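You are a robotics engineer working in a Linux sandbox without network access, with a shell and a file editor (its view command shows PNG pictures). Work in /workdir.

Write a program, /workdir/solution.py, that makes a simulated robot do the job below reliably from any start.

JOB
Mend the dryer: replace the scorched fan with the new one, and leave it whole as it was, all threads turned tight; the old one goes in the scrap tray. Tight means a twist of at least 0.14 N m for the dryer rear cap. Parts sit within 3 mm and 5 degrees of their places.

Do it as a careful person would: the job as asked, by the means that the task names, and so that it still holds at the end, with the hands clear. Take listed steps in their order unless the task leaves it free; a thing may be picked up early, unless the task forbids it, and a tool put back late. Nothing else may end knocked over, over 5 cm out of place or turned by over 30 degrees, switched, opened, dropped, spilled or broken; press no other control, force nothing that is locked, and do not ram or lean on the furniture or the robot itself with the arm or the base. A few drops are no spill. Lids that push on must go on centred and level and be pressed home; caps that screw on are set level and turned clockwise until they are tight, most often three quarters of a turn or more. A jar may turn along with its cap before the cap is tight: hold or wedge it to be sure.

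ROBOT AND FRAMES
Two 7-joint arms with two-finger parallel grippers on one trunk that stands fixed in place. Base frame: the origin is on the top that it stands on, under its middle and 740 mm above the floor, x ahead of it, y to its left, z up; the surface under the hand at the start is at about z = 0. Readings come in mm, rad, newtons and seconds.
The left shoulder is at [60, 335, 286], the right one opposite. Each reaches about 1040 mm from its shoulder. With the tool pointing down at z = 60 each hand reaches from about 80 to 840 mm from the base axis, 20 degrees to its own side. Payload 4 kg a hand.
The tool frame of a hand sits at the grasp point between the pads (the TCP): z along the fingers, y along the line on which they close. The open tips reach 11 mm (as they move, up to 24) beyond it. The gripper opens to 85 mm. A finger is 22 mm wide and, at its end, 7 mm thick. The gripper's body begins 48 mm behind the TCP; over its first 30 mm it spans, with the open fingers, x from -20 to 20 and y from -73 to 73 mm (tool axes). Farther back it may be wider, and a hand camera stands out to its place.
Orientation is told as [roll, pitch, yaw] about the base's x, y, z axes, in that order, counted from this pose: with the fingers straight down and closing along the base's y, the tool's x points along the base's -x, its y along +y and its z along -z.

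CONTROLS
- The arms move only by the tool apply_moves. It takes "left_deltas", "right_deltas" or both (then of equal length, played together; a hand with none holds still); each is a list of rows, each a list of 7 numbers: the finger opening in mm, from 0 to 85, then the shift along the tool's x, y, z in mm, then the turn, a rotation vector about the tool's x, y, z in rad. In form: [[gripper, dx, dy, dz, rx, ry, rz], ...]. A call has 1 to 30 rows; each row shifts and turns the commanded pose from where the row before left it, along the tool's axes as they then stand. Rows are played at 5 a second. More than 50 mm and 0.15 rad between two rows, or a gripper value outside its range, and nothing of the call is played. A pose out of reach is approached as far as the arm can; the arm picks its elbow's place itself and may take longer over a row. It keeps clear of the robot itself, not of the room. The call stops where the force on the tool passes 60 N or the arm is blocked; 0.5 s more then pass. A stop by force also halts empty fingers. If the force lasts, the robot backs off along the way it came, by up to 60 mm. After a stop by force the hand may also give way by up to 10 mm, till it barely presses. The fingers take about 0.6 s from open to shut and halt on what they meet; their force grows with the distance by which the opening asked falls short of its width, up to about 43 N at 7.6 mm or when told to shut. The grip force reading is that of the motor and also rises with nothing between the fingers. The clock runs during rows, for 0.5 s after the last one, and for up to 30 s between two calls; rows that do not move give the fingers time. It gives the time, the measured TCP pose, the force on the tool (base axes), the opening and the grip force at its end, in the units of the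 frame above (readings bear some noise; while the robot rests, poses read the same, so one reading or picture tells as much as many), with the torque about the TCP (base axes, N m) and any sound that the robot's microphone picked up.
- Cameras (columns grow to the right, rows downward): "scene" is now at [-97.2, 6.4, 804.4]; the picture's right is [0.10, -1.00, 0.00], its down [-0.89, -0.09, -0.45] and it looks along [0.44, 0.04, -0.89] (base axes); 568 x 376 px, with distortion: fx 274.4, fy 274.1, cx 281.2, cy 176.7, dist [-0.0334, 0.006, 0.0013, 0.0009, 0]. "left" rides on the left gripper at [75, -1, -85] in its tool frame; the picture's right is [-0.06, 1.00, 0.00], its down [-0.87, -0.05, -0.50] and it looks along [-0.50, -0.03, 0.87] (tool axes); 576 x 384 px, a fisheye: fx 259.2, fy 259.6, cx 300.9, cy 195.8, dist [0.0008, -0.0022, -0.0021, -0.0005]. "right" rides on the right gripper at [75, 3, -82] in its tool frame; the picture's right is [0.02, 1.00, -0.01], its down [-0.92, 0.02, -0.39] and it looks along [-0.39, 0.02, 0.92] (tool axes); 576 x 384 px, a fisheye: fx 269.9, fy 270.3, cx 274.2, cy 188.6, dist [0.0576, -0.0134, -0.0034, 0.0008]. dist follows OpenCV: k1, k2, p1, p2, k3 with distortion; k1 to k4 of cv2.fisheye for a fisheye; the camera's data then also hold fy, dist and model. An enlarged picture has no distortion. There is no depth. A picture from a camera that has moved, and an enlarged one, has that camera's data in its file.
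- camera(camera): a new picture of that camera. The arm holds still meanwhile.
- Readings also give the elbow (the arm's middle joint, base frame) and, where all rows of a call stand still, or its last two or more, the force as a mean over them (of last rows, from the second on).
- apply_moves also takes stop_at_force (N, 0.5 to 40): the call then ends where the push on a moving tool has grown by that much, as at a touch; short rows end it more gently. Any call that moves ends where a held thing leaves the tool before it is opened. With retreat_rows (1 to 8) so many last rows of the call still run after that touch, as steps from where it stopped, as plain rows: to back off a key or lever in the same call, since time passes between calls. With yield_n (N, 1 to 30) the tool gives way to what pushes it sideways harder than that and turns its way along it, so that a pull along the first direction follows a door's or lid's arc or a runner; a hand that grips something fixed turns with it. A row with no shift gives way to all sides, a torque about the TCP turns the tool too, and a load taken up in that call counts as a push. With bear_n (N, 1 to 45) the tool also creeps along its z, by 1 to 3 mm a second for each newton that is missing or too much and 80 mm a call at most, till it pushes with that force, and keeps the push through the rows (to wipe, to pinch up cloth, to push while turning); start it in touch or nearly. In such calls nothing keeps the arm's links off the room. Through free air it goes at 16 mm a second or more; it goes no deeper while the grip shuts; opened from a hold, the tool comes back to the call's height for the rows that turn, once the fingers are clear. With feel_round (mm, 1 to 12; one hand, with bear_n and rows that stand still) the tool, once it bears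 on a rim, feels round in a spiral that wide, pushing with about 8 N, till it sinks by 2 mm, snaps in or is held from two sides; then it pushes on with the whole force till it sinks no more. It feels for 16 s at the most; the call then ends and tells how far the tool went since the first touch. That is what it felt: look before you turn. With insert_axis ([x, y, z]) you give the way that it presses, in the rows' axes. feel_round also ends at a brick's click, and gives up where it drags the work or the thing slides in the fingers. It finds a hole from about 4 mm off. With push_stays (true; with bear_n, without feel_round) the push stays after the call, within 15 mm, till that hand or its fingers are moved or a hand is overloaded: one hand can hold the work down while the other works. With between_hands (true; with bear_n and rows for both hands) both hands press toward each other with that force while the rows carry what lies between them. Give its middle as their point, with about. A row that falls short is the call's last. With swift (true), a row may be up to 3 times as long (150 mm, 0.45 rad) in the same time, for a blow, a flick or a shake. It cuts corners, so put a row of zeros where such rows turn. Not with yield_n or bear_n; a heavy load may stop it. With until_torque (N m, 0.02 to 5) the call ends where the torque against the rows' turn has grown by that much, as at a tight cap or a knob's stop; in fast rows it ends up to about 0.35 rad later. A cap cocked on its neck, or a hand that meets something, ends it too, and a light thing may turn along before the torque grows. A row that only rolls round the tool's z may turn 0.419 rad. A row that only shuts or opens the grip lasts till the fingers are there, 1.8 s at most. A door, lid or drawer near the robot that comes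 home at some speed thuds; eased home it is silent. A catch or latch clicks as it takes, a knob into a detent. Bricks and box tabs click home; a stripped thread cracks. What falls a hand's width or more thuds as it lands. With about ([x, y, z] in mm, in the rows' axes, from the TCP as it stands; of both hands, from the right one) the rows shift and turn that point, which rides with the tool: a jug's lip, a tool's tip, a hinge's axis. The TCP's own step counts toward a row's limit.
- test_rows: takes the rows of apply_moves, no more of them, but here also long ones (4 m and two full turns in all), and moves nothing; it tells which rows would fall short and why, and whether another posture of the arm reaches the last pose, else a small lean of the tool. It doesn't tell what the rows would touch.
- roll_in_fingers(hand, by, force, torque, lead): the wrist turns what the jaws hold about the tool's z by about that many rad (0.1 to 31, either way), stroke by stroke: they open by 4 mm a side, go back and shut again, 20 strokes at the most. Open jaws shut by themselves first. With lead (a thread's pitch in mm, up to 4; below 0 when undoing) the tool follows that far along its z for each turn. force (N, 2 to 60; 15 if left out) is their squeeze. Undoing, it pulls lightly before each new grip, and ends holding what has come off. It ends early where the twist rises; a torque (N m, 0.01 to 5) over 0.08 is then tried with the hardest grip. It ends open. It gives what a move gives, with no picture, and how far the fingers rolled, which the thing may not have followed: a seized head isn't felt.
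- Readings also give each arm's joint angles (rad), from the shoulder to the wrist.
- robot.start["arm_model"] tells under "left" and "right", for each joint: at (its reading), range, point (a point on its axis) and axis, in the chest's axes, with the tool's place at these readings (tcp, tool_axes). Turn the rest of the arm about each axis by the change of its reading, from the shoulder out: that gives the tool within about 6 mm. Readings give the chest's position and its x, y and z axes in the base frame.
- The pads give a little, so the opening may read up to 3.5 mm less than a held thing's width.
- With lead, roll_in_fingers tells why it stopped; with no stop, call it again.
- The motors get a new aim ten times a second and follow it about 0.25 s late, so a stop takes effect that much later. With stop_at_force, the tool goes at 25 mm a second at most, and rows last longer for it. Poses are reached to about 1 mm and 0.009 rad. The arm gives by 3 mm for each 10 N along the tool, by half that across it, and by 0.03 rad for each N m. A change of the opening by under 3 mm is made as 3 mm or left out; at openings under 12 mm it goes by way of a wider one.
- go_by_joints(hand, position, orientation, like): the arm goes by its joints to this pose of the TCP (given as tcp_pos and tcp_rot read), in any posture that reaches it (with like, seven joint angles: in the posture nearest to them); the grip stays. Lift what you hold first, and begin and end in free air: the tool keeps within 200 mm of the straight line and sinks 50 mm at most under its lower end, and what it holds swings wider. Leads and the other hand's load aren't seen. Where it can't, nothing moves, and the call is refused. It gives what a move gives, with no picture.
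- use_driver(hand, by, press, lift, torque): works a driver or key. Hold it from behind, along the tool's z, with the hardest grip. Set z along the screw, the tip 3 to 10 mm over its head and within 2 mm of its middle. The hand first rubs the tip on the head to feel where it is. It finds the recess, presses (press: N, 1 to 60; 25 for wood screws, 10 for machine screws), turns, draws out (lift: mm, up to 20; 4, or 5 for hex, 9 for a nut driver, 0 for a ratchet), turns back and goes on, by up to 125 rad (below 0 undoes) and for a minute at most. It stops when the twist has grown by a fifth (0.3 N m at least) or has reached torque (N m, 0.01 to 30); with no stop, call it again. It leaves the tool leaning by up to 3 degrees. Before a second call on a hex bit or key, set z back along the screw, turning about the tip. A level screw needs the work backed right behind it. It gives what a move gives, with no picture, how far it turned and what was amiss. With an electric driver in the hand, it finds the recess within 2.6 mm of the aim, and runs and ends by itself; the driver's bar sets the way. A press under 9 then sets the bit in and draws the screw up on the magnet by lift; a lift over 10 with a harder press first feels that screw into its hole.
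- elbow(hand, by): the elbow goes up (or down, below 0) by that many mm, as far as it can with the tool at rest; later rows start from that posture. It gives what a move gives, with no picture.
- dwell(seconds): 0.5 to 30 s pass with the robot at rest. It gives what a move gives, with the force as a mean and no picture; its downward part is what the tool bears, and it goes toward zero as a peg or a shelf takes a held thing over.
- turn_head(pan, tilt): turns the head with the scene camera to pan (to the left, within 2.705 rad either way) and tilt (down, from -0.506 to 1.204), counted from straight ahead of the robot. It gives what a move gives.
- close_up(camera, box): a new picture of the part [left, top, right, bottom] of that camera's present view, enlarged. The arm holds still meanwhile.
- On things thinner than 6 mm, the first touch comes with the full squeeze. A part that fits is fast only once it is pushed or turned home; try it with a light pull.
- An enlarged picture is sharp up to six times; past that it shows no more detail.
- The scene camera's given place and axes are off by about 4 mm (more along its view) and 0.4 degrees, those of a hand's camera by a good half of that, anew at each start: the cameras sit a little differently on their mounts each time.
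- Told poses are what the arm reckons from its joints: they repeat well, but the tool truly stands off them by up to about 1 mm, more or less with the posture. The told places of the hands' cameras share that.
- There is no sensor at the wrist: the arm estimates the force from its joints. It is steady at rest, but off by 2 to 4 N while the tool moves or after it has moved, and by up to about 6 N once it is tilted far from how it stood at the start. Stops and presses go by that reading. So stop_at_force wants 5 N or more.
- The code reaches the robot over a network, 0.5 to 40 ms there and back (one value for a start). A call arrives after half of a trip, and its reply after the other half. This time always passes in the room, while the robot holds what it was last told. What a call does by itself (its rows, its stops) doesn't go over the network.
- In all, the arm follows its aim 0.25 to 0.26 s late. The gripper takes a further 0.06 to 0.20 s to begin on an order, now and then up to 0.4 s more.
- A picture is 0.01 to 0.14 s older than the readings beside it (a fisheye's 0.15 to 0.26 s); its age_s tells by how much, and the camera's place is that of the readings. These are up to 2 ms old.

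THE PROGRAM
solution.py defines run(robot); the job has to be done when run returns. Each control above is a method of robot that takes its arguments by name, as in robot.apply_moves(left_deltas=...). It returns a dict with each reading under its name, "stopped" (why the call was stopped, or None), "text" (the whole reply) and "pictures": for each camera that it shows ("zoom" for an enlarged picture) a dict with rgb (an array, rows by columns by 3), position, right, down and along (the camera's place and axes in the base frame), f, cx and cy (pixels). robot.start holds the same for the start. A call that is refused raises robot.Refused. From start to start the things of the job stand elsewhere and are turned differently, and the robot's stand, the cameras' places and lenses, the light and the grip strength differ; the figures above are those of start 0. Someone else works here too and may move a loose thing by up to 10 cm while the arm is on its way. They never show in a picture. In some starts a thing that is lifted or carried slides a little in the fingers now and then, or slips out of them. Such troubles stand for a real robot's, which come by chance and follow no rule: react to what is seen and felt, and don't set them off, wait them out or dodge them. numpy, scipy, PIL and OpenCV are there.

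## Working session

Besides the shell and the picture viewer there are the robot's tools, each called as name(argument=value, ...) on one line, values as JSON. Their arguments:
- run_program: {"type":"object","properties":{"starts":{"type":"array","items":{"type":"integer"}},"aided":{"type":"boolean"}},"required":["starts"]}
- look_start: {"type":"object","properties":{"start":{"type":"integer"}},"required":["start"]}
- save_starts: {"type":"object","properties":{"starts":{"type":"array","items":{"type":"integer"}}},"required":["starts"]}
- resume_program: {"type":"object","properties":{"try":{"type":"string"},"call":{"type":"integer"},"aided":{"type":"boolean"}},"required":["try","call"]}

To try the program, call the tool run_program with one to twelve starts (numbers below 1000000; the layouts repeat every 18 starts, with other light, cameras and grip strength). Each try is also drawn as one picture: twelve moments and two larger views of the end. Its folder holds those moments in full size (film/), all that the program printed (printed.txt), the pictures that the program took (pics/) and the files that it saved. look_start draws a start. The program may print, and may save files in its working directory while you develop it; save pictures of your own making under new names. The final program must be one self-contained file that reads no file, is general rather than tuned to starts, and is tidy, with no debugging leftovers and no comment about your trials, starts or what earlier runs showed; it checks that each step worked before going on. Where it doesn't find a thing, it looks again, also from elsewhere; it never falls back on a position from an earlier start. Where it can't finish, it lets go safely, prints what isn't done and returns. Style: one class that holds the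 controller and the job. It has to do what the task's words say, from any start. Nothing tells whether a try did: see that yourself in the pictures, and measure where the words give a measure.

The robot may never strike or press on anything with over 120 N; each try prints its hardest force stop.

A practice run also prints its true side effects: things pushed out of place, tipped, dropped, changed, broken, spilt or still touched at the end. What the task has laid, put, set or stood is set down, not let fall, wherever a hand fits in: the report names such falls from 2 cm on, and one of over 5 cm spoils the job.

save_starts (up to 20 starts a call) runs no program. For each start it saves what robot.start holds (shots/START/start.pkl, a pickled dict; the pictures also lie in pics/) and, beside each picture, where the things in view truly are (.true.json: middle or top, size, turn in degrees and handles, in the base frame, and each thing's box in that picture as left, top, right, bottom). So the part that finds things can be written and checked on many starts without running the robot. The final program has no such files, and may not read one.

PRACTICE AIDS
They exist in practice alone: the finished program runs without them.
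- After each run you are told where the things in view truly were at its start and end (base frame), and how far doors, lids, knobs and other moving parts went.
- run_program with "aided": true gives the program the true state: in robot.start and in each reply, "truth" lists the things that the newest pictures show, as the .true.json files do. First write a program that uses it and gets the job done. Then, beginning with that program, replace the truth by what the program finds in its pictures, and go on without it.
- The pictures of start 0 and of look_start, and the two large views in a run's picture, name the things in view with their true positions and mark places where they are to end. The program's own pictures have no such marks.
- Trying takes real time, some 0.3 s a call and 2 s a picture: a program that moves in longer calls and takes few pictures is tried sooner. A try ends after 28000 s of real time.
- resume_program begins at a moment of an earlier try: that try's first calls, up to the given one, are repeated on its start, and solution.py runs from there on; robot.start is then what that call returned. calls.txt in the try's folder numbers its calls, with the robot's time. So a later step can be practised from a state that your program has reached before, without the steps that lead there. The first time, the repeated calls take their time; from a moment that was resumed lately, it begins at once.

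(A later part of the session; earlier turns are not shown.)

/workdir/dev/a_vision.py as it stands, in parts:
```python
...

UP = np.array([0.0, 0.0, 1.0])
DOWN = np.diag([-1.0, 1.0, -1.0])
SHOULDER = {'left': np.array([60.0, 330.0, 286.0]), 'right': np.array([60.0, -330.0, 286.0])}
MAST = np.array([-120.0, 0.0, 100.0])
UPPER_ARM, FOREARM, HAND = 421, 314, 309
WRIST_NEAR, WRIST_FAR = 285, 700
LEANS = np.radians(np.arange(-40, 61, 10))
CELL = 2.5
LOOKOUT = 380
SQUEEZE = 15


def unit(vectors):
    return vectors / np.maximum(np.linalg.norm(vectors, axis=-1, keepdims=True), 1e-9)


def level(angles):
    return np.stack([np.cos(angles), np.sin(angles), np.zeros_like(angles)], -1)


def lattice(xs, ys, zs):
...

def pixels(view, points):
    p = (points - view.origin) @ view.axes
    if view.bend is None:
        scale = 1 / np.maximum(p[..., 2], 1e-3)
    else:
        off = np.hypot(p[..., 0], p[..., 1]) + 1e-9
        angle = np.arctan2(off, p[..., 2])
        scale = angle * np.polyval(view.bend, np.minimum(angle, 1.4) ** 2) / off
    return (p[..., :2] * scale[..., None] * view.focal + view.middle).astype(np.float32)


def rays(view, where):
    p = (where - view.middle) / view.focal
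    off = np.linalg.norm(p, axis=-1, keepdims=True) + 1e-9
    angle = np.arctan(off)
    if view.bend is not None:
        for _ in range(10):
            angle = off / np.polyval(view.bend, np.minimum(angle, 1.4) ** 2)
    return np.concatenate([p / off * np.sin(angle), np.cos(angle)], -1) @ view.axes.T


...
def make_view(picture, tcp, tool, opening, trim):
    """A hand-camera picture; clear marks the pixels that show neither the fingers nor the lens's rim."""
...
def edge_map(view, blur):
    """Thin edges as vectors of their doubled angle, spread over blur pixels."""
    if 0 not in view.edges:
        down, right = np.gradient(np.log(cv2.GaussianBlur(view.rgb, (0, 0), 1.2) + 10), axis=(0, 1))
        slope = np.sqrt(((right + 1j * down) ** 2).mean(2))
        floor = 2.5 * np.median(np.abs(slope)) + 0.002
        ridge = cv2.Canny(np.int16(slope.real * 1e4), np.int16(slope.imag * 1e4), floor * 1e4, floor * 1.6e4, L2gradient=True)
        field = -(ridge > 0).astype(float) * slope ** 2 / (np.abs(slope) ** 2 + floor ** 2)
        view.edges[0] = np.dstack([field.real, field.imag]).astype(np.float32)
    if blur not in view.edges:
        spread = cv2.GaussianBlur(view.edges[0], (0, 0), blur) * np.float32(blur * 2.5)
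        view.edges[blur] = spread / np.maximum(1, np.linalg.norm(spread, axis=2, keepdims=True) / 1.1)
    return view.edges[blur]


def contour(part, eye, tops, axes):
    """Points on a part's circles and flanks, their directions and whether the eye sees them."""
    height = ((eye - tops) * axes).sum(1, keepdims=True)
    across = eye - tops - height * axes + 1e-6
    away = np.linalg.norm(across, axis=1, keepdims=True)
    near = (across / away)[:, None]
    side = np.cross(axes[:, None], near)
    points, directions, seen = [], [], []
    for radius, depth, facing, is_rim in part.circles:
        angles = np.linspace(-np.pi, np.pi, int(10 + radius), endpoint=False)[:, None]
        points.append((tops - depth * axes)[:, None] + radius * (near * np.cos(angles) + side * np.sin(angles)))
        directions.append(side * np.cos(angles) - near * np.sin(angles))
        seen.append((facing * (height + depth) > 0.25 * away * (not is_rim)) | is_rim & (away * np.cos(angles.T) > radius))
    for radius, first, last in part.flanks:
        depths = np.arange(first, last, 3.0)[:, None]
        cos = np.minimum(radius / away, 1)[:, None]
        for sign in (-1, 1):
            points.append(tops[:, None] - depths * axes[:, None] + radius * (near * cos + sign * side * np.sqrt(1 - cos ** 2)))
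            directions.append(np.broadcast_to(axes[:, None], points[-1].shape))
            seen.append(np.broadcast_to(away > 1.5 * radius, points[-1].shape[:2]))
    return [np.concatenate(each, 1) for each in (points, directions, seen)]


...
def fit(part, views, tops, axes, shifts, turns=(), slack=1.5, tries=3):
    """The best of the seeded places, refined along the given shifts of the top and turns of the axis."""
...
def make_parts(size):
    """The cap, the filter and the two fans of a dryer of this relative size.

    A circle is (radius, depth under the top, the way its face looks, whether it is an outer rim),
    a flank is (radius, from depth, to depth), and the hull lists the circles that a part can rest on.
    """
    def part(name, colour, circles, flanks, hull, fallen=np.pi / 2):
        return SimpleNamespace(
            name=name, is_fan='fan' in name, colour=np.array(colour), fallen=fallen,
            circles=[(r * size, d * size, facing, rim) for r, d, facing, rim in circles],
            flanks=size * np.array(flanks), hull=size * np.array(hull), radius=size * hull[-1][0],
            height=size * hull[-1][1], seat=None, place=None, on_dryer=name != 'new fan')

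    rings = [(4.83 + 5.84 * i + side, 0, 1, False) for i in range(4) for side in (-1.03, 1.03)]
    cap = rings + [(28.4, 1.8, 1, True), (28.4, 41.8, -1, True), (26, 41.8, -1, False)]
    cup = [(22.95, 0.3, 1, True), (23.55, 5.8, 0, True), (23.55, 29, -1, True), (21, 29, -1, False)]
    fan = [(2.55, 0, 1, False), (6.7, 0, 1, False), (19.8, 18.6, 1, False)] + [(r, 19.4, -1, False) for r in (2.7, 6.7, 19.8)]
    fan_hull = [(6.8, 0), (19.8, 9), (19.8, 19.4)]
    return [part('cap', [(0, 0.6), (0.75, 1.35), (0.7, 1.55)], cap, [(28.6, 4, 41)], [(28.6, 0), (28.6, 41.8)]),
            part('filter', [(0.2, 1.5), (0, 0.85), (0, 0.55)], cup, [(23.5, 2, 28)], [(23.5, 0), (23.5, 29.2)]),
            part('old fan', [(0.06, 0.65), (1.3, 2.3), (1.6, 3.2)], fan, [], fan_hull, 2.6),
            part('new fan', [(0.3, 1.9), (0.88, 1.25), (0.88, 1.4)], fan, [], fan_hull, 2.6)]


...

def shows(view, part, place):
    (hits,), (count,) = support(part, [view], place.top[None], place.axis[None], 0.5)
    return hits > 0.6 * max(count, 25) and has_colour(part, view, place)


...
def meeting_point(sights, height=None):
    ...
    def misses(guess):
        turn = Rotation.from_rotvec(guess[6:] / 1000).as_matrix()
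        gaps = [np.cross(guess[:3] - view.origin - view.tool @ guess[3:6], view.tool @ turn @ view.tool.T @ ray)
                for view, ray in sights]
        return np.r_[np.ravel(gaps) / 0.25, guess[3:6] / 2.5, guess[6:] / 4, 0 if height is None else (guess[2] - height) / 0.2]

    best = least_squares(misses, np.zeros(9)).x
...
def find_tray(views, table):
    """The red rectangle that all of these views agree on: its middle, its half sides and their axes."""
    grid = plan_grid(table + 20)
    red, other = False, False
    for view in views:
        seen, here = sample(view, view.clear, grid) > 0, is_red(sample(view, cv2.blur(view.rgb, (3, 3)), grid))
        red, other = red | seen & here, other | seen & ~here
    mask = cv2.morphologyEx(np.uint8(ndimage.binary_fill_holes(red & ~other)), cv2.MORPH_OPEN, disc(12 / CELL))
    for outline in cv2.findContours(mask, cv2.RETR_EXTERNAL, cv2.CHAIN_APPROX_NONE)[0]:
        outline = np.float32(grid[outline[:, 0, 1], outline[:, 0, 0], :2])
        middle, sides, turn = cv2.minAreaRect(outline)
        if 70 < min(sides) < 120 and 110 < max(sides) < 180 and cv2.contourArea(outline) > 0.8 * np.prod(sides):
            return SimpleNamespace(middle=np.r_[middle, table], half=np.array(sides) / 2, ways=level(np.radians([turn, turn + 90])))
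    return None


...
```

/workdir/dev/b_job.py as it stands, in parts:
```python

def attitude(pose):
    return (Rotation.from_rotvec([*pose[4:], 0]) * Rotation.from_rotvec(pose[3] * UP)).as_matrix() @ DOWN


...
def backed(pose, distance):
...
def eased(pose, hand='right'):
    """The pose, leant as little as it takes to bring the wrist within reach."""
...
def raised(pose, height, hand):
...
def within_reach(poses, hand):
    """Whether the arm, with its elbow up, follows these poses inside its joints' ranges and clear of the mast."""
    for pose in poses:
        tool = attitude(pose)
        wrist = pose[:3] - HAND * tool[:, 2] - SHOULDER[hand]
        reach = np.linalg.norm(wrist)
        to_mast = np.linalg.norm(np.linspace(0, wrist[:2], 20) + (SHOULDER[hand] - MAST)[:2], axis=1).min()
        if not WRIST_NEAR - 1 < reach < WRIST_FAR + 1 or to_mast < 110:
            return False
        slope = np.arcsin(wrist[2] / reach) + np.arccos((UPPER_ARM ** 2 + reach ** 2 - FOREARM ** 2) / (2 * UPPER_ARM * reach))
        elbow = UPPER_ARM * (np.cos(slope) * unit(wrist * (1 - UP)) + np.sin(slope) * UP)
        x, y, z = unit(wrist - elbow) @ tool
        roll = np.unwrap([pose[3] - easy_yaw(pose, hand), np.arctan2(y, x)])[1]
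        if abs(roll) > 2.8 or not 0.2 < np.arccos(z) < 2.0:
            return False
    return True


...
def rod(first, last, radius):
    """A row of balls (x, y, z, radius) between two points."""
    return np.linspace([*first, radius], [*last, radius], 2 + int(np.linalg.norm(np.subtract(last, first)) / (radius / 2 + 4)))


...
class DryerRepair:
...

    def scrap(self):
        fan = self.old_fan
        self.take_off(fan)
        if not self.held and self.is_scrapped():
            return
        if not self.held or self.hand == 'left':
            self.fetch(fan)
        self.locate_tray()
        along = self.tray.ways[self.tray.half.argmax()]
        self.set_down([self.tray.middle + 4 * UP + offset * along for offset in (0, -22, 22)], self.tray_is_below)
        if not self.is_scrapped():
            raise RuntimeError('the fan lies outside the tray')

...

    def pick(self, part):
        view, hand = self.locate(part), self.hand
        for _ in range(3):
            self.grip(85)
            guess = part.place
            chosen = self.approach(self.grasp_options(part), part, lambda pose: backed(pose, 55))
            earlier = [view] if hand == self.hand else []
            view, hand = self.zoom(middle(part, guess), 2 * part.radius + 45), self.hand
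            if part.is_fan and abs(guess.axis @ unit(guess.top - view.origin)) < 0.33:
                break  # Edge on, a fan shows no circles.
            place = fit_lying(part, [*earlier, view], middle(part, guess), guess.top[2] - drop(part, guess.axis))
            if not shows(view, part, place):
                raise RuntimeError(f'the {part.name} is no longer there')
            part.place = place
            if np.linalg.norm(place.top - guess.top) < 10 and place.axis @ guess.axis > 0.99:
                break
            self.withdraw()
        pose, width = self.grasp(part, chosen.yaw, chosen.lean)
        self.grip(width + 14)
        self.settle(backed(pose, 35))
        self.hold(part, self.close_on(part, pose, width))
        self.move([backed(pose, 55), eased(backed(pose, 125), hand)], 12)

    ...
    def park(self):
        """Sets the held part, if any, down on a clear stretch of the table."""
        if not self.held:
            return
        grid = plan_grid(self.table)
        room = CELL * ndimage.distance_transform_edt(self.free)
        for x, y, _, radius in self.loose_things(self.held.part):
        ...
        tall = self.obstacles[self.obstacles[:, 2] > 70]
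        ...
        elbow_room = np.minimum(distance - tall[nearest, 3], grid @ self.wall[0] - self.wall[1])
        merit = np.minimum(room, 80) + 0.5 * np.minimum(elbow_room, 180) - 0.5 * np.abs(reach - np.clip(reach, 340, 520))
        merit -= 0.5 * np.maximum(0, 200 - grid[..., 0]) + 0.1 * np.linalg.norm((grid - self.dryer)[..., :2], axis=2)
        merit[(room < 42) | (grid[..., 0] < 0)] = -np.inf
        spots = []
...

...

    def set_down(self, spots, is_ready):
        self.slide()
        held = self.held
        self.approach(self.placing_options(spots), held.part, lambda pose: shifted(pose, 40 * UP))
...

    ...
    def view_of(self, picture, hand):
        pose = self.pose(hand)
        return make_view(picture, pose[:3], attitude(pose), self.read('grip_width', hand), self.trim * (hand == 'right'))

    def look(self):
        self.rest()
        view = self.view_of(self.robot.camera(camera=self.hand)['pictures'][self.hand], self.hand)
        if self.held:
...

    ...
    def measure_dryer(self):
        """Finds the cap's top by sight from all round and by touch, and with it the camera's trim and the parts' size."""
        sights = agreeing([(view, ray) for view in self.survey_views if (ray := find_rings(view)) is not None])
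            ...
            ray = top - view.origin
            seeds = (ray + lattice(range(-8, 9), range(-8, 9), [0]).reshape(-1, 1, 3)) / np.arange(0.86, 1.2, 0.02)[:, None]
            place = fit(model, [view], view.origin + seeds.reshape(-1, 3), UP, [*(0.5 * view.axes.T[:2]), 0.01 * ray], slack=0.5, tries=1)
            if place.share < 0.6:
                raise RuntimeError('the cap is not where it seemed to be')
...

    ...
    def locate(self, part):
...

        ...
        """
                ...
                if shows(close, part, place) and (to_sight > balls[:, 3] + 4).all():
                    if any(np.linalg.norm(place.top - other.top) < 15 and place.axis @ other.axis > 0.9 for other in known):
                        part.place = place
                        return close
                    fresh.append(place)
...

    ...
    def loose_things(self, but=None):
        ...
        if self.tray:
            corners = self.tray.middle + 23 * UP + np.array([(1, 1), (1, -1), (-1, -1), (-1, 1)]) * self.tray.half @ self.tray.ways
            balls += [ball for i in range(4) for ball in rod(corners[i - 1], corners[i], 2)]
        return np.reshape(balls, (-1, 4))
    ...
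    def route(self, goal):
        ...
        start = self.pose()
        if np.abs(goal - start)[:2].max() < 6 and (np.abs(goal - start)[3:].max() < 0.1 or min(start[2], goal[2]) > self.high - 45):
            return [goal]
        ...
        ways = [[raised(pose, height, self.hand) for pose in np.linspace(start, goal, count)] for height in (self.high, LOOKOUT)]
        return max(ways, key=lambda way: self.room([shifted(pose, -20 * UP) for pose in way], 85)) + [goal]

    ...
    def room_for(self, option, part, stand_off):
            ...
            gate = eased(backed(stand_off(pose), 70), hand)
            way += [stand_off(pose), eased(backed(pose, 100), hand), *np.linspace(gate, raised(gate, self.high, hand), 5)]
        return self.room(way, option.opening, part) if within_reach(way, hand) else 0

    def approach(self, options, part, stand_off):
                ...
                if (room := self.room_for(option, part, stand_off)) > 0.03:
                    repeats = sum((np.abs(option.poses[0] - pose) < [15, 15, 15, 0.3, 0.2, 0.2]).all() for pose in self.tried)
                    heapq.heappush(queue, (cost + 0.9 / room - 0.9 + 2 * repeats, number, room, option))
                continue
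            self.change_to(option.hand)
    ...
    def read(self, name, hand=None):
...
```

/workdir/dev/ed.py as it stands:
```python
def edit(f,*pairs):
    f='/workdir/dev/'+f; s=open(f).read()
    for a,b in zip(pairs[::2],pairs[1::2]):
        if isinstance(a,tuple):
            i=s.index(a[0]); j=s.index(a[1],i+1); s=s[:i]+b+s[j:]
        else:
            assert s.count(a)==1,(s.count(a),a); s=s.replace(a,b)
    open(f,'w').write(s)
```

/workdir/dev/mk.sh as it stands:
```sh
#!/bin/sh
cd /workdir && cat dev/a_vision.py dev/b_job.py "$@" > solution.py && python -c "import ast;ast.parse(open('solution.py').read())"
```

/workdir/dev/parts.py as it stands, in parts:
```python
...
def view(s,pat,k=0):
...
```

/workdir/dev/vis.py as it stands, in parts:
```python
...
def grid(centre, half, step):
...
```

```bash
cd /workdir && cat > /tmp/e.py <<'EOF'
from ed import edit
edit('a_vision.py',
'''        ridge = cv2.Canny(np.int16(slope.real * 1e4), np.int16(slope.imag * 1e4), floor * 1e4, floor * 1.6e4, L2gradient=True)
''', '''        ridge = cv2.Canny(np.int16(slope.real * 1e4), np.int16(slope.imag * 1e4),
                          floor * 1e4, floor * 1.6e4, L2gradient=True)
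''',
'''        seen.append((facing * (height + depth) > 0.25 * away * (not is_rim)) | is_rim & (away * np.cos(angles.T) > radius))
''', '''        faces_eye = facing * (height + depth) > (0 if is_rim else 0.25) * away
        seen.append(faces_eye | is_rim & (away * np.cos(angles.T) > radius))
''',
'''            points.append(tops[:, None] - depths * axes[:, None] + radius * (near * cos + sign * side * np.sqrt(1 - cos ** 2)))
''', '''            outwards = near * cos + sign * side * np.sqrt(1 - cos ** 2)
            points.append(tops[:, None] - depths * axes[:, None] + radius * outwards)
''',
''' (19.8, 18.6, 1, False)] + [(r, 19.4''', ''' (19.8, 18.6, 1, False)]
    fan += [(r, 19.4''',
'''        return np.r_[np.ravel(gaps) / 0.25, guess[3:6] / 2.5, guess[6:] / 4, 0 if height is None else (guess[2] - height) / 0.2]
''', '''        too_high = 0 if height is None else guess[2] - height
        return np.r_[np.ravel(gaps) / 0.25, guess[3:6] / 2.5, guess[6:] / 4, too_high / 0.2]
''',
'''        middle, sides, turn = cv2.minAreaRect(outline)''', '''        centre, sides, turn = cv2.minAreaRect(outline)''',
'''            return SimpleNamespace(middle=np.r_[middle, table], half=np.array(sides) / 2, ways=level(np.radians([turn, turn + 90])))
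''', '''            ways = level(np.radians([turn, turn + 90]))
            return SimpleNamespace(middle=np.r_[centre, table], half=np.array(sides) / 2, ways=ways)
''',
('UP = np.array', 'def unit('), '''UP = np.array([0.0, 0.0, 1.0])
DOWN = np.diag([-1.0, 1.0, -1.0])  # the tool's axes at no roll, pitch or yaw
SHOULDER = {'left': np.array([60.0, 330.0, 286.0]), 'right': np.array([60.0, -330.0, 286.0])}
MAST = np.array([-120.0, 0.0, 100.0])  # the foot of the head's mast
UPPER_ARM, FOREARM, HAND = 421, 314, 309
WRIST_NEAR, WRIST_FAR = 285, 700  # how near to its shoulder and how far from it a wrist may go
LEANS = np.radians(np.arange(-40, 61, 10))  # the leans at which a hand can grip on the table
LOOKOUT = 380  # the height from which a hand surveys the table
CELL = 2.5  # the pitch of the table's map
SQUEEZE = 15  # how far under a part's width the fingers are sent


''',
'''def level(angles):
''', '''def level(angles):
    """The level unit vectors of these bearings."""
''',
'''def pixels(view, points):
''', '''def pixels(view, points):
    """Where points of the base frame appear in a view."""
''',
'''def rays(view, where):
''', '''def rays(view, where):
    """The directions in the base frame in which these pixels look."""
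''',
'''def shows(view, part, place):
''', '''def shows(view, part, place):
    """Whether the view shows the part's contour and hue at this place."""
''')
edit('b_job.py',
'''        slope = np.arcsin(wrist[2] / reach) + np.arccos((UPPER_ARM ** 2 + reach ** 2 - FOREARM ** 2) / (2 * UPPER_ARM * reach))
''', '''        slope = np.arccos((UPPER_ARM ** 2 + reach ** 2 - FOREARM ** 2) / (2 * UPPER_ARM * reach))
        slope += np.arcsin(wrist[2] / reach)
''',
'''    return np.linspace([*first, radius], [*last, radius], 2 + int(np.linalg.norm(np.subtract(last, first)) / (radius / 2 + 4)))
''', '''    count = 2 + int(np.linalg.norm(np.subtract(last, first)) / (radius / 2 + 4))
    return np.linspace([*first, radius], [*last, radius], count)
''',
'''        merit = np.minimum(room, 80) + 0.5 * np.minimum(elbow_room, 180) - 0.5 * np.abs(reach - np.clip(reach, 340, 520))
        merit -= 0.5 * np.maximum(0, 200 - grid[..., 0]) + 0.1 * np.linalg.norm((grid - self.dryer)[..., :2], axis=2)
''', '''        awkward = np.abs(reach - np.clip(reach, 340, 520)) + np.maximum(0, 200 - grid[..., 0])
        carry = np.linalg.norm((grid - self.dryer)[..., :2], axis=2)
        merit = np.minimum(room, 80) + 0.5 * np.minimum(elbow_room, 180) - 0.5 * awkward - 0.1 * carry
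''',
'''        pose = self.pose(hand)
        return make_view(picture, pose[:3], attitude(pose), self.read('grip_width', hand), self.trim * (hand == 'right'))
''', '''        pose, trim = self.pose(hand), self.trim * (hand == 'right')
        return make_view(picture, pose[:3], attitude(pose), self.read('grip_width', hand), trim)
''',
'''"""Finds the cap's top by sight from all round and by touch, and with it the camera's trim and the parts' size."""''',
'''"""Finds the cap's top by sight and by touch, and with it the camera's trim and the parts' size."""''',
'''            seeds = (ray + lattice(range(-8, 9), range(-8, 9), [0]).reshape(-1, 1, 3)) / np.arange(0.86, 1.2, 0.02)[:, None]
            place = fit(model, [view], view.origin + seeds.reshape(-1, 3), UP, [*(0.5 * view.axes.T[:2]), 0.01 * ray], slack=0.5, tries=1)
''', '''            offsets, sizes = lattice(range(-8, 9), range(-8, 9), [0]), np.arange(0.86, 1.2, 0.02)
            seeds = view.origin + ((ray + offsets) / sizes[:, None]).reshape(-1, 3)
            place = fit(model, [view], seeds, UP, [*(0.5 * view.axes.T[:2]), 0.01 * ray], slack=0.5, tries=1)
''',
'''                    if any(np.linalg.norm(place.top - other.top) < 15 and place.axis @ other.axis > 0.9 for other in known):
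''', '''                    if any(np.linalg.norm(place.top - other.top) < 15 and place.axis @ other.axis > 0.9
                           for other in known):
''',
'''            corners = self.tray.middle + 23 * UP + np.array([(1, 1), (1, -1), (-1, -1), (-1, 1)]) * self.tray.half @ self.tray.ways
''', '''            signs = np.array([(1, 1), (1, -1), (-1, -1), (-1, 1)])
            corners = self.tray.middle + 23 * UP + signs * self.tray.half @ self.tray.ways
''',
('''        if np.abs(goal - start)[:2].max() < 6 and''', '''        return max(ways'''),
'''        distance, turn = np.linalg.norm((goal - start)[:2]), np.abs(goal - start)[3:].max()
        if distance < 7 and (turn < 0.1 or min(start[2], goal[2]) > self.high - 45):
            return [goal]
        line = np.linspace(start, goal, 2 + int(max(distance / 90, turn / 0.45)))
        ways = [[raised(pose, height, self.hand) for pose in line] for height in (self.high, LOOKOUT)]
''',
'''            way += [stand_off(pose), eased(backed(pose, 100), hand), *np.linspace(gate, raised(gate, self.high, hand), 5)]
''', '''            climb = np.linspace(gate, raised(gate, self.high, hand), 5)
            way += [stand_off(pose), eased(backed(pose, 100), hand), *climb]
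''',
'''                    repeats = sum((np.abs(option.poses[0] - pose) < [15, 15, 15, 0.3, 0.2, 0.2]).all() for pose in self.tried)
''', '''                    repeats = sum((np.abs(option.poses[0] - pose) < [15, 15, 15, 0.3, 0.2, 0.2]).all()
                                  for pose in self.tried)
''',
'''def attitude(pose):
''', '''def attitude(pose):
    """The tool's axes in a pose, as the columns of a matrix."""
''',
'''    def pick(self, part):
''', '''    def pick(self, part):
        """Finds a loose part, looks at it again from close by and lifts it."""
''',
'''    def set_down(self, spots, is_ready):
''', '''    def set_down(self, spots, is_ready):
        """Lowers the held part onto the best of the spots till it rests there, and lets go."""
''',
'''    def scrap(self):
''', '''    def scrap(self):
        """Sets the scorched fan in the tray, unless it lies there already."""
''',
'''    def look(self):
''', '''    def look(self):
        """A whole view from the working hand, with what that holds masked out."""
''')
EOF
PYTHONPATH=dev python /tmp/e.py && dev/mk.sh && awk 'length>120' solution.py | wc -l && wc -l solution.py
```

```text
0
1229 solution.py
```

run_program(starts=[100,101,102,103,104,105,106,107,108,109,110,111])

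```text
start 100: the program ran to its end; ended at 618 s after 432 calls; force stops 0; side effects: none; picture: runs/037_start100/film.png
truly, at the start (base frame, mm): new fan middle [154.0, 109.0, 2.0], turned -133.0 degrees; dryer rear cap middle [204.0, 205.0, 158.0], turned -82.0 degrees; scrap tray top [188.0, -84.0, -4.0], turned -79.0 degrees; dryer repair leaflet middle [285.0, 555.0, 130.0], turned -92.0 degrees; comb nozzle box middle [541.0, -142.0, 45.0], turned -101.0 degrees; scrap tray middle [188.0, -84.0, 6.0], turned -79.0 degrees
truly, at the end (base frame, mm): dryer rear cap middle [204.0, 205.0, 158.0], turned -12.0 degrees; scorched fan middle [188.0, -84.0, 6.0], turned -61.0 degrees; scrap tray top [188.0, -84.0, -4.0], turned -79.0 degrees; scrap tray middle [188.0, -84.0, 6.0], turned -79.0 degrees; comb nozzle box middle [541.0, -142.0, 45.0], turned -101.0 degrees
The dryer is mended.

start 101: the program ran to its end; ended at 547 s after 385 calls; force stops 0; side effects: none; picture: runs/037_start101/film.png
truly, at the start (base frame, mm): new fan middle [222.0, 340.0, 1.0], turned 43.0 degrees; dryer rear cap middle [283.0, 235.0, 174.0], turned 101.0 degrees; scrap tray top [274.0, -81.0, -5.0], turned -78.0 degrees; dryer repair leaflet middle [494.0, 451.0, 120.0], turned -80.0 degrees
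truly, at the end (base frame, mm): new fan middle [283.0, 235.0, 174.0], turned 37.0 degrees; dryer rear cap middle [283.0, 235.0, 173.0], turned -33.0 degrees; scorched fan middle [273.0, -81.0, 5.0], turned -102.0 degrees; scrap tray top [274.0, -81.0, -5.0], turned -78.0 degrees; scrap tray middle [274.0, -81.0, 5.0], turned -78.0 degrees; comb nozzle box middle [620.0, -168.0, 16.0], turned -64.0 degrees
Trying to screw the cap on tight: the fingers missed the cap.
The dryer is mended.

start 102: the program ran to its end; ended at 412 s after 304 calls; force stops 0; side effects: none; picture: runs/037_start102/film.png
truly, at the start (base frame, mm): new fan middle [137.0, -53.0, 4.0], turned -143.0 degrees; dryer rear cap middle [167.0, 136.0, 168.0], turned -85.0 degrees; scrap tray top [148.0, -172.0, -3.0], turned -85.0 degrees; dryer repair leaflet middle [344.0, 407.0, 121.0], turned -99.0 degrees; comb nozzle box middle [472.0, -266.0, 48.0], turned -57.0 degrees
truly, at the end (base frame, mm): dryer filter middle [368.0, -89.0, 9.0], turned -127.0 degrees; new fan middle [90.0, -8.0, 4.0], turned -135.0 degrees; dryer rear cap middle [368.0, 21.0, 15.0], turned 113.0 degrees; scorched fan middle [146.0, -173.0, 7.0], turned -131.0 degrees; scrap tray top [148.0, -172.0, -3.0], turned -85.0 degrees; scrap tray middle [148.0, -172.0, 7.0], turned -85.0 degrees
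Trying to find the dryer and the tray: the arm fell short of where it was sent.
Trying to find the dryer and the tray: the arm fell short of where it was sent.
Trying to press on the new fan: the fingers missed the new fan.
Trying to press on the new fan: the arm fell short of where it was sent.
Trying to press on the new fan: the arm fell short of where it was sent.
Trying to press on the new fan: there is no room for the hand with the new fan.
Trying to press on the new fan: there is no room for the hand with the new fan.
Trying to press on the new fan: there is no room for the hand with the new fan.
Trying to press on the new fan: there is no room for the hand with the new fan.
Trying to press on the new fan: there is no room for the hand with the new fan.
Trying to press on the new fan: there is no room for the hand with the new fan.
Not done: press on the new fan; put back the filter; screw the cap on tight; make sure that the scorched fan is still in the tray.

start 103: the program ran to its end; ended at 644 s after 448 calls; force stops 0; side effects: none; picture: runs/037_start103/film.png
truly, at the start (base frame, mm): new fan middle [218.0, 108.0, 3.0], turned 32.0 degrees; dryer rear cap middle [312.0, 146.0, 164.0], turned 46.0 degrees; scrap tray top [222.0, -160.0, -3.0], turned -107.0 degrees; dryer repair leaflet middle [462.0, 441.0, 136.0], turned -82.0 degrees
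truly, at the end (base frame, mm): new fan middle [312.0, 146.0, 164.0], turned -49.0 degrees; dryer rear cap middle [312.0, 146.0, 164.0], turned 60.0 degrees; scorched fan middle [222.0, -159.0, 7.0], turned -109.0 degrees; scrap tray top [222.0, -160.0, -3.0], turned -107.0 degrees; scrap tray middle [222.0, -160.0, 6.0], turned -107.0 degrees
Trying to find the dryer and the tray: the arm fell short of where it was sent.
Trying to find the dryer and the tray: the arm fell short of where it was sent.
Trying to find the dryer and the tray: the arm fell short of where it was sent.
Trying to find the dryer and the tray: the arm fell short of where it was sent.
Trying to find the dryer and the tray: the arm fell short of where it was sent.
Trying to find the dryer and the tray: the arm fell short of where it was sent.
Trying to find the dryer and the tray: the arm fell short of where it was sent.
The dryer is mended.

start 104: the program ran to its end; ended at 574 s after 389 calls; force stops 0; side effects: none; picture: runs/037_start104/film.png
truly, at the start (base frame, mm): new fan middle [357.0, 135.0, 7.0], turned -119.0 degrees; dryer rear cap middle [259.0, 26.0, 181.0], turned -129.0 degrees; scrap tray top [30.0, -180.0, 0.0], turned -118.0 degrees; dryer repair leaflet middle [618.0, 111.0, 131.0], turned -125.0 degrees
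truly, at the end (base frame, mm): new fan middle [259.0, 26.0, 181.0], turned -118.0 degrees; dryer rear cap middle [259.0, 26.0, 181.0], turned -93.0 degrees; scorched fan middle [38.0, -186.0, 11.0], turned -24.0 degrees; scrap tray top [30.0, -180.0, 0.0], turned -117.0 degrees; scrap tray middle [30.0, -180.0, 10.0], turned -117.0 degrees; comb nozzle box middle [221.0, -459.0, 49.0], turned -92.0 degrees
The dryer is mended.

start 105: the program ran to its end; ended at 552 s after 381 calls; force stops 0; side effects: none; picture: runs/037_start105/film.png
truly, at the start (base frame, mm): new fan middle [252.0, 133.0, 7.0], turned -63.0 degrees; dryer rear cap middle [205.0, 9.0, 166.0], turned 163.0 degrees; scrap tray top [6.0, -192.0, 1.0], turned -113.0 degrees; dryer repair leaflet middle [505.0, 93.0, 120.0], turned -119.0 degrees
truly, at the end (base frame, mm): new fan middle [205.0, 9.0, 165.0], turned -66.0 degrees; dryer rear cap middle [205.0, 9.0, 165.0], turned 23.0 degrees; scorched fan middle [7.0, -193.0, 11.0], turned -34.0 degrees; scrap tray top [6.0, -192.0, 1.0], turned -113.0 degrees; scrap tray middle [6.0, -192.0, 11.0], turned -113.0 degrees; comb nozzle box middle [215.0, -485.0, 44.0], turned -166.0 degrees
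Trying to press on the new fan: the new fan is no longer there.
The dryer is mended.

start 106: the program ran to its end; ended at 541 s after 362 calls; force stops 0; side effects: none; picture: runs/037_start106/film.png
truly, at the start (base frame, mm): new fan middle [414.0, 125.0, 6.0], turned 126.0 degrees; dryer rear cap middle [311.0, 73.0, 164.0], turned 41.0 degrees; scrap tray top [90.0, -103.0, 0.0], turned -145.0 degrees; dryer repair leaflet middle [620.0, 52.0, 123.0], turned -134.0 degrees; comb nozzle box middle [271.0, -431.0, 43.0], turned -135.0 degrees
truly, at the end (base frame, mm): new fan middle [311.0, 73.0, 164.0], turned 117.0 degrees; dryer rear cap middle [311.0, 73.0, 164.0], turned -67.0 degrees; scorched fan middle [91.0, -102.0, 10.0], turned -144.0 degrees; scrap tray top [91.0, -103.0, 0.0], turned -145.0 degrees; scrap tray middle [91.0, -103.0, 10.0], turned -145.0 degrees; comb nozzle box middle [271.0, -431.0, 43.0], turned -135.0 degrees
The dryer is mended.

start 107: the program ran to its end; ended at 29 s after 21 calls; force stops 0; side effects: none; picture: runs/037_start107/film.png
truly, at the start (base frame, mm): new fan middle [271.0, 199.0, 7.0], turned 27.0 degrees; dryer rear cap middle [191.0, 93.0, 159.0], turned -77.0 degrees; scrap tray top [191.0, -235.0, 2.0], turned -88.0 degrees; dryer repair leaflet middle [292.0, 481.0, 126.0], turned -68.0 degrees; comb nozzle box middle [542.0, -280.0, 33.0], turned -146.0 degrees
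truly, at the end (base frame, mm): new fan middle [271.0, 199.0, 7.0], turned 27.0 degrees; dryer rear cap middle [191.0, 93.0, 159.0], turned -77.0 degrees; scrap tray top [191.0, -235.0, 2.0], turned -88.0 degrees; comb nozzle box middle [542.0, -280.0, 33.0], turned -146.0 degrees
Trying to find the dryer and the tray: the arm fell short of where it was sent.
Trying to find the dryer and the tray: the arm fell short of where it was sent.
Trying to find the dryer and the tray: the arm fell short of where it was sent.
Trying to find the dryer and the tray: the arm fell short of where it was sent.
Trying to find the dryer and the tray: the arm fell short of where it was sent.
Trying to find the dryer and the tray: the arm fell short of where it was sent.
Trying to find the dryer and the tray: the arm fell short of where it was sent.
Trying to find the dryer and the tray: the arm fell short of where it was sent.
Trying to find the dryer and the tray: the arm fell short of where it was sent.
Not done: find the dryer and the tray; take off the cap; take off the filter; put the scorched fan in the tray; press on the new fan; put back the filter; screw the cap on tight; make sure that the scorched fan is still in the tray.

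start 108: the program ran to its end; ended at 618 s after 420 calls; force stops 0; side effects: none; picture: runs/037_start108/film.png
truly, at the start (base frame, mm): new fan middle [89.0, 195.0, 10.0], turned 41.0 degrees; dryer rear cap middle [190.0, 160.0, 169.0], turned -154.0 degrees; scrap tray top [96.0, -143.0, 4.0], turned -101.0 degrees; dryer repair leaflet middle [406.0, 378.0, 131.0], turned -89.0 degrees; comb nozzle box middle [386.0, -278.0, 37.0], turned 151.0 degrees
truly, at the end (base frame, mm): new fan middle [190.0, 160.0, 168.0], turned -25.0 degrees; dryer rear cap middle [190.0, 160.0, 167.0], turned -165.0 degrees; scorched fan middle [92.0, -168.0, 13.0], turned -92.0 degrees; scrap tray top [96.0, -143.0, 4.0], turned -101.0 degrees; scrap tray middle [96.0, -143.0, 13.0], turned -101.0 degrees; comb nozzle box middle [386.0, -278.0, 37.0], turned 151.0 degrees; diffuser nozzle box middle [383.0, -425.0, 75.0], turned -63.0 degrees
Trying to press on the new fan: the new fan slipped out of the fingers.
Trying to screw the cap on tight: the fingers missed the cap.
The dryer is mended.

start 109: the program ran to its end; ended at 627 s after 428 calls; force stops 0; side effects: none; picture: runs/037_start109/film.png
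truly, at the start (base frame, mm): new fan middle [147.0, 246.0, 9.0], turned 141.0 degrees; dryer rear cap middle [196.0, 113.0, 172.0], turned -141.0 degrees; scrap tray top [121.0, -192.0, 3.0], turned -93.0 degrees; dryer repair leaflet middle [423.0, 322.0, 136.0], turned -90.0 degrees; comb nozzle box middle [470.0, -283.0, 48.0], turned -101.0 degrees
truly, at the end (base frame, mm): new fan middle [196.0, 113.0, 171.0], turned -122.0 degrees; dryer rear cap middle [196.0, 113.0, 170.0], turned 56.0 degrees; scorched fan middle [123.0, -191.0, 13.0], turned -151.0 degrees; scrap tray top [121.0, -192.0, 3.0], turned -93.0 degrees; scrap tray middle [121.0, -192.0, 12.0], turned -93.0 degrees; comb nozzle box middle [470.0, -283.0, 48.0], turned -101.0 degrees
Trying to put back the filter: the filter has slid in the fingers.
The dryer is mended.

start 110: the program ran to its end; ended at 586 s after 394 calls; force stops 0; side effects: none; picture: runs/037_start110/film.png
truly, at the start (base frame, mm): new fan middle [205.0, 290.0, 3.0], turned -54.0 degrees; dryer rear cap middle [214.0, 104.0, 172.0], turned -101.0 degrees; scrap tray top [88.0, -188.0, -3.0], turned -109.0 degrees; dryer repair leaflet middle [461.0, 210.0, 120.0], turned -112.0 degrees
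truly, at the end (base frame, mm): new fan middle [214.0, 104.0, 172.0], turned -53.0 degrees; dryer rear cap middle [214.0, 104.0, 172.0], turned -48.0 degrees; scorched fan middle [79.0, -191.0, 7.0], turned -168.0 degrees; scrap tray top [88.0, -188.0, -3.0], turned -109.0 degrees; scrap tray middle [88.0, -188.0, 7.0], turned -109.0 degrees; comb nozzle box middle [408.0, -378.0, 44.0], turned -102.0 degrees
Trying to press on the new fan: the fingers missed the new fan.
The dryer is mended.

start 111: the program ran to its end; ended at 510 s after 358 calls; force stops 0; side effects: none; picture: runs/037_start111/film.png
truly, at the start (base frame, mm): new fan middle [260.0, 313.0, 4.0], turned -155.0 degrees; dryer rear cap middle [347.0, 173.0, 160.0], turned 24.0 degrees; scrap tray top [262.0, -104.0, -2.0], turned -111.0 degrees; scrap tray middle [262.0, -104.0, 8.0], turned -111.0 degrees; comb nozzle box middle [563.0, -245.0, 43.0], turned -146.0 degrees
truly, at the end (base frame, mm): new fan middle [347.0, 173.0, 160.0], turned -173.0 degrees; dryer rear cap middle [347.0, 173.0, 159.0], turned -13.0 degrees; scorched fan middle [267.0, -106.0, 8.0], turned -129.0 degrees; scrap tray top [262.0, -104.0, -2.0], turned -111.0 degrees; scrap tray middle [262.0, -104.0, 8.0], turned -111.0 degrees; comb nozzle box middle [563.0, -245.0, 43.0], turned -146.0 degrees
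The dryer is mended.
```

```bash
cd /workdir && ls && ls dev && wc -l dev/a_vision.py dev/b_job.py && cat dev/mk.sh && cat dev/c_debug.py
```

```text
dev
pics
runs
shots
solution.py
start0
v
a_vision.py
a_vision_v1.py
a_vision_v2.py
b_job.py
b_job_v1.py
b_job_v2.py
base.py
c_debug.py
data.py
ed.py
ev.py
lay.py
lg.sh
mk.sh
motion.py
nat.py
p1.py
p10.py
p11.py
p12.py
p13.py
p14.py
p15.py
p16.py
p17.py
p18.py
p19.py
p2.py
p3.py
p4.py
p5.py
p6.py
p7.py
p8.py
p9.py
parts.py
sheet.py
slides.py
t1.py
t10.py
t11.py
t12.py
t13.py
t14.py
t15.py
t16.py
t17.py
t18.py
t19.py
t2.py
t20.py
t21.py
t22.py
t23.py
t24.py
t25.py
t26.py
t27.py
t3.py
t4.py
t5.py
t6.py
t7.py
t8.py
t9.py
vis.py
  414 dev/a_vision.py
  815 dev/b_job.py
 1229 total
#!/bin/sh
cd /workdir && cat dev/a_vision.py dev/b_job.py "$@" > solution.py && python -c "import ast;ast.parse(open('solution.py').read())"


# ---- development logging ----
import pickle, traceback, time as _time, sys as _sys
_log = open('log.txt', 'w', buffering=1)
_N = {'cap': 'dryer rear cap', 'filter': 'dryer filter', 'old fan': 'scorched fan', 'new fan': 'new fan'}
_S = SimpleNamespace(n=0, job=None, truth={}, depth=0)
def _r(a, n=1): return np.round(np.asarray(a, float), n).tolist()
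def _w(*a): print(' ' * _S.depth, *a, file=_log)
def _who():
    return '/'.join(f.name for f in traceback.extract_stack()[-9:-2] if hasattr(DryerRepair, f.name) and f.name not in ('play', 'move', 'run', 'attempt'))[-40:]
def _err(part, place):
    t = _S.truth.get(_N[part.name])
    return '' if t is None or place is None else f"ERR {_r(middle(part, place) - t['centre'])} tilt {np.degrees(np.arccos(np.clip(place.axis[2],-1,1))):.0f}/{t.get('tilt')}"
class _Robot:
    def __init__(s, robot): s.r = robot; s.start = robot.start; s.Refused = robot.Refused
    def __getattr__(s, name):
        def call(**k):
            r = getattr(s.r, name)(**k)
            if r.get('truth'): _S.truth = {t['name']: t for t in r['truth'] if 'centre' in t}
            if 'right_tcp_pos' in r:
                H = 'left' if 'left_deltas' in k or 'left' in k.values() else 'right'
                p = np.array(r[H + '_tcp_pos']); R = Rotation.from_euler('xyz', r[H + '_tcp_rot']).as_matrix() @ DOWN
                w = unit((p - HAND * R[:, 2] - SHOULDER[H]) * (1 - UP)); e = np.cross(w, r[H + '_elbow'] - SHOULDER[H])[2]
                h = ''; j = _S.job
                if j and j.held and _N[j.held.part.name] in _S.truth:
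                    t = _S.truth[_N[j.held.part.name]]; h = f"held-err {_r(middle(j.held.part, j.held) - (t['centre'] - p) @ R)}"
                _w(f"{r['time']:.0f} {'L:' * (H == 'left')}{_who()}", r[H + '_tcp_pos'], 'F', r[H + '_wrist_force'], 'Tz', r[H + '_torque'][2], 'g', r[H + '_grip_width'], r[H + '_grasp_force'], 'q', _r(r[H + '_joint angles'][4:]), f'e{e:.0f}',
                   {a: b for a, b in k.items() if 'deltas' not in a} or '', 'STOP ' + r['stopped'][11:75] if r['stopped'] else '', 'HEARD ' + str(r['heard']) if r.get('heard') else '', 'SHORT' if any('reach' in x for x in r) else '', h)
            elif name == 'test_rows' and 'every row' not in r['text']: _w('test fails', _who(), r['text'][:150].replace('\n', ' '))
            return r
        return call
_view_of = DryerRepair.view_of
def _view(self, picture, hand):
    v = _view_of(self, picture, hand); v.n = _S.n
    pickle.dump(dict(cam=picture, frame=(v.tcp, v.tool), width=self.now[hand + '_grip_width'], trim=self.trim * (hand == 'right'), truth=list(_S.truth.values()), size=getattr(self, 'cap', None) and self.cap.radius / 28.6), open(f'{_S.n:03d}.pkl', 'wb')); _S.n += 1
    return v
DryerRepair.view_of = _view
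_shows = shows
def shows(view, part, place):
    ok = _shows(view, part, place); (h,), (c,) = support(part, [view], place.top[None], place.axis[None], 0.5)
    _w('SEE', view.n, part.name, ok, f'{h / max(c, 25):.2f} share {place.share:.2f} colour', has_colour(part, view, place), _r(place.top), _r(place.axis, 2), f'foot {place.top[2] - drop(part, place.axis):.1f}', _err(part, place)); return ok
def _wrap(name, after=None):
    f = getattr(DryerRepair, name)
    def g(self, *a, **k):
        _w('>', name, *[x.name if hasattr(x, 'name') else x for x in a if hasattr(x, 'name') or isinstance(x, str)]); _S.depth += 1; t = _time.process_time()
        try:
            out = f(self, *a, **k)
            if after: _w('<', name, after(self, out), f'{_time.process_time() - t:.1f}s')
            return out
        except RuntimeError as e:
            if not hasattr(e, 'told'): e.told = 1; _w('TROUBLE', e)
            raise
        finally: _S.depth -= 1
    setattr(DryerRepair, name, g)
for _n in ('attempt', 'mount', 'scrap', 'take_off', 'pick', 'park', 'locate', 'screw_on', 'unscrew'): _wrap(_n)
_wrap('measure_dryer', lambda s, o: (_r(s.dryer), _r(s.trim, 4), round(s.cap.radius / 28.6, 3), _S.truth.get('dryer rear cap')))
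def _map(s, o):
    pickle.dump(dict(obstacles=s.obstacles, free=s.free, wall=s.wall, tray=s.tray, dryer=s.dryer), open('map.pkl', 'wb'))
    return round(np.degrees(np.arctan2(-s.wall[0][1], -s.wall[0][0]))), int(s.wall[1]), _r(s.tray.middle), len(s.obstacles), s.table
_wrap('map_room', _map)
_wrap('approach', lambda s, o: (s.hand, _r(s.pose(), 2), 'room', round(_S.room, 2)))
_wrap('slide', lambda s, o: (round(float(o), 1), _r(s.held.top), _r(s.held.axis, 3), 'fit', _r((_S.fit.top - s.pose()[:3]) @ attitude(s.pose())), _r(_S.fit.axis @ attitude(s.pose()), 3), round(_S.fit.share, 2), _S.n - 1))
_pop = heapq.heappop
def _hp(q):
    o = _pop(q); _S.room = o[2]; return o
heapq = SimpleNamespace(heappop=_hp, heappush=heapq.heappush, heapify=heapq.heapify)
_fit = fit_held
def fit_held(*a, **k):
    _S.fit = _fit(*a, **k); return _S.fit
def run(robot):
    _S.job = DryerRepair(_Robot(robot)); t = _time.process_time()
    try: _S.job.run()
    except Exception: print(traceback.format_exc()[-500:])
    _w('cpu', _time.process_time() - t)
```

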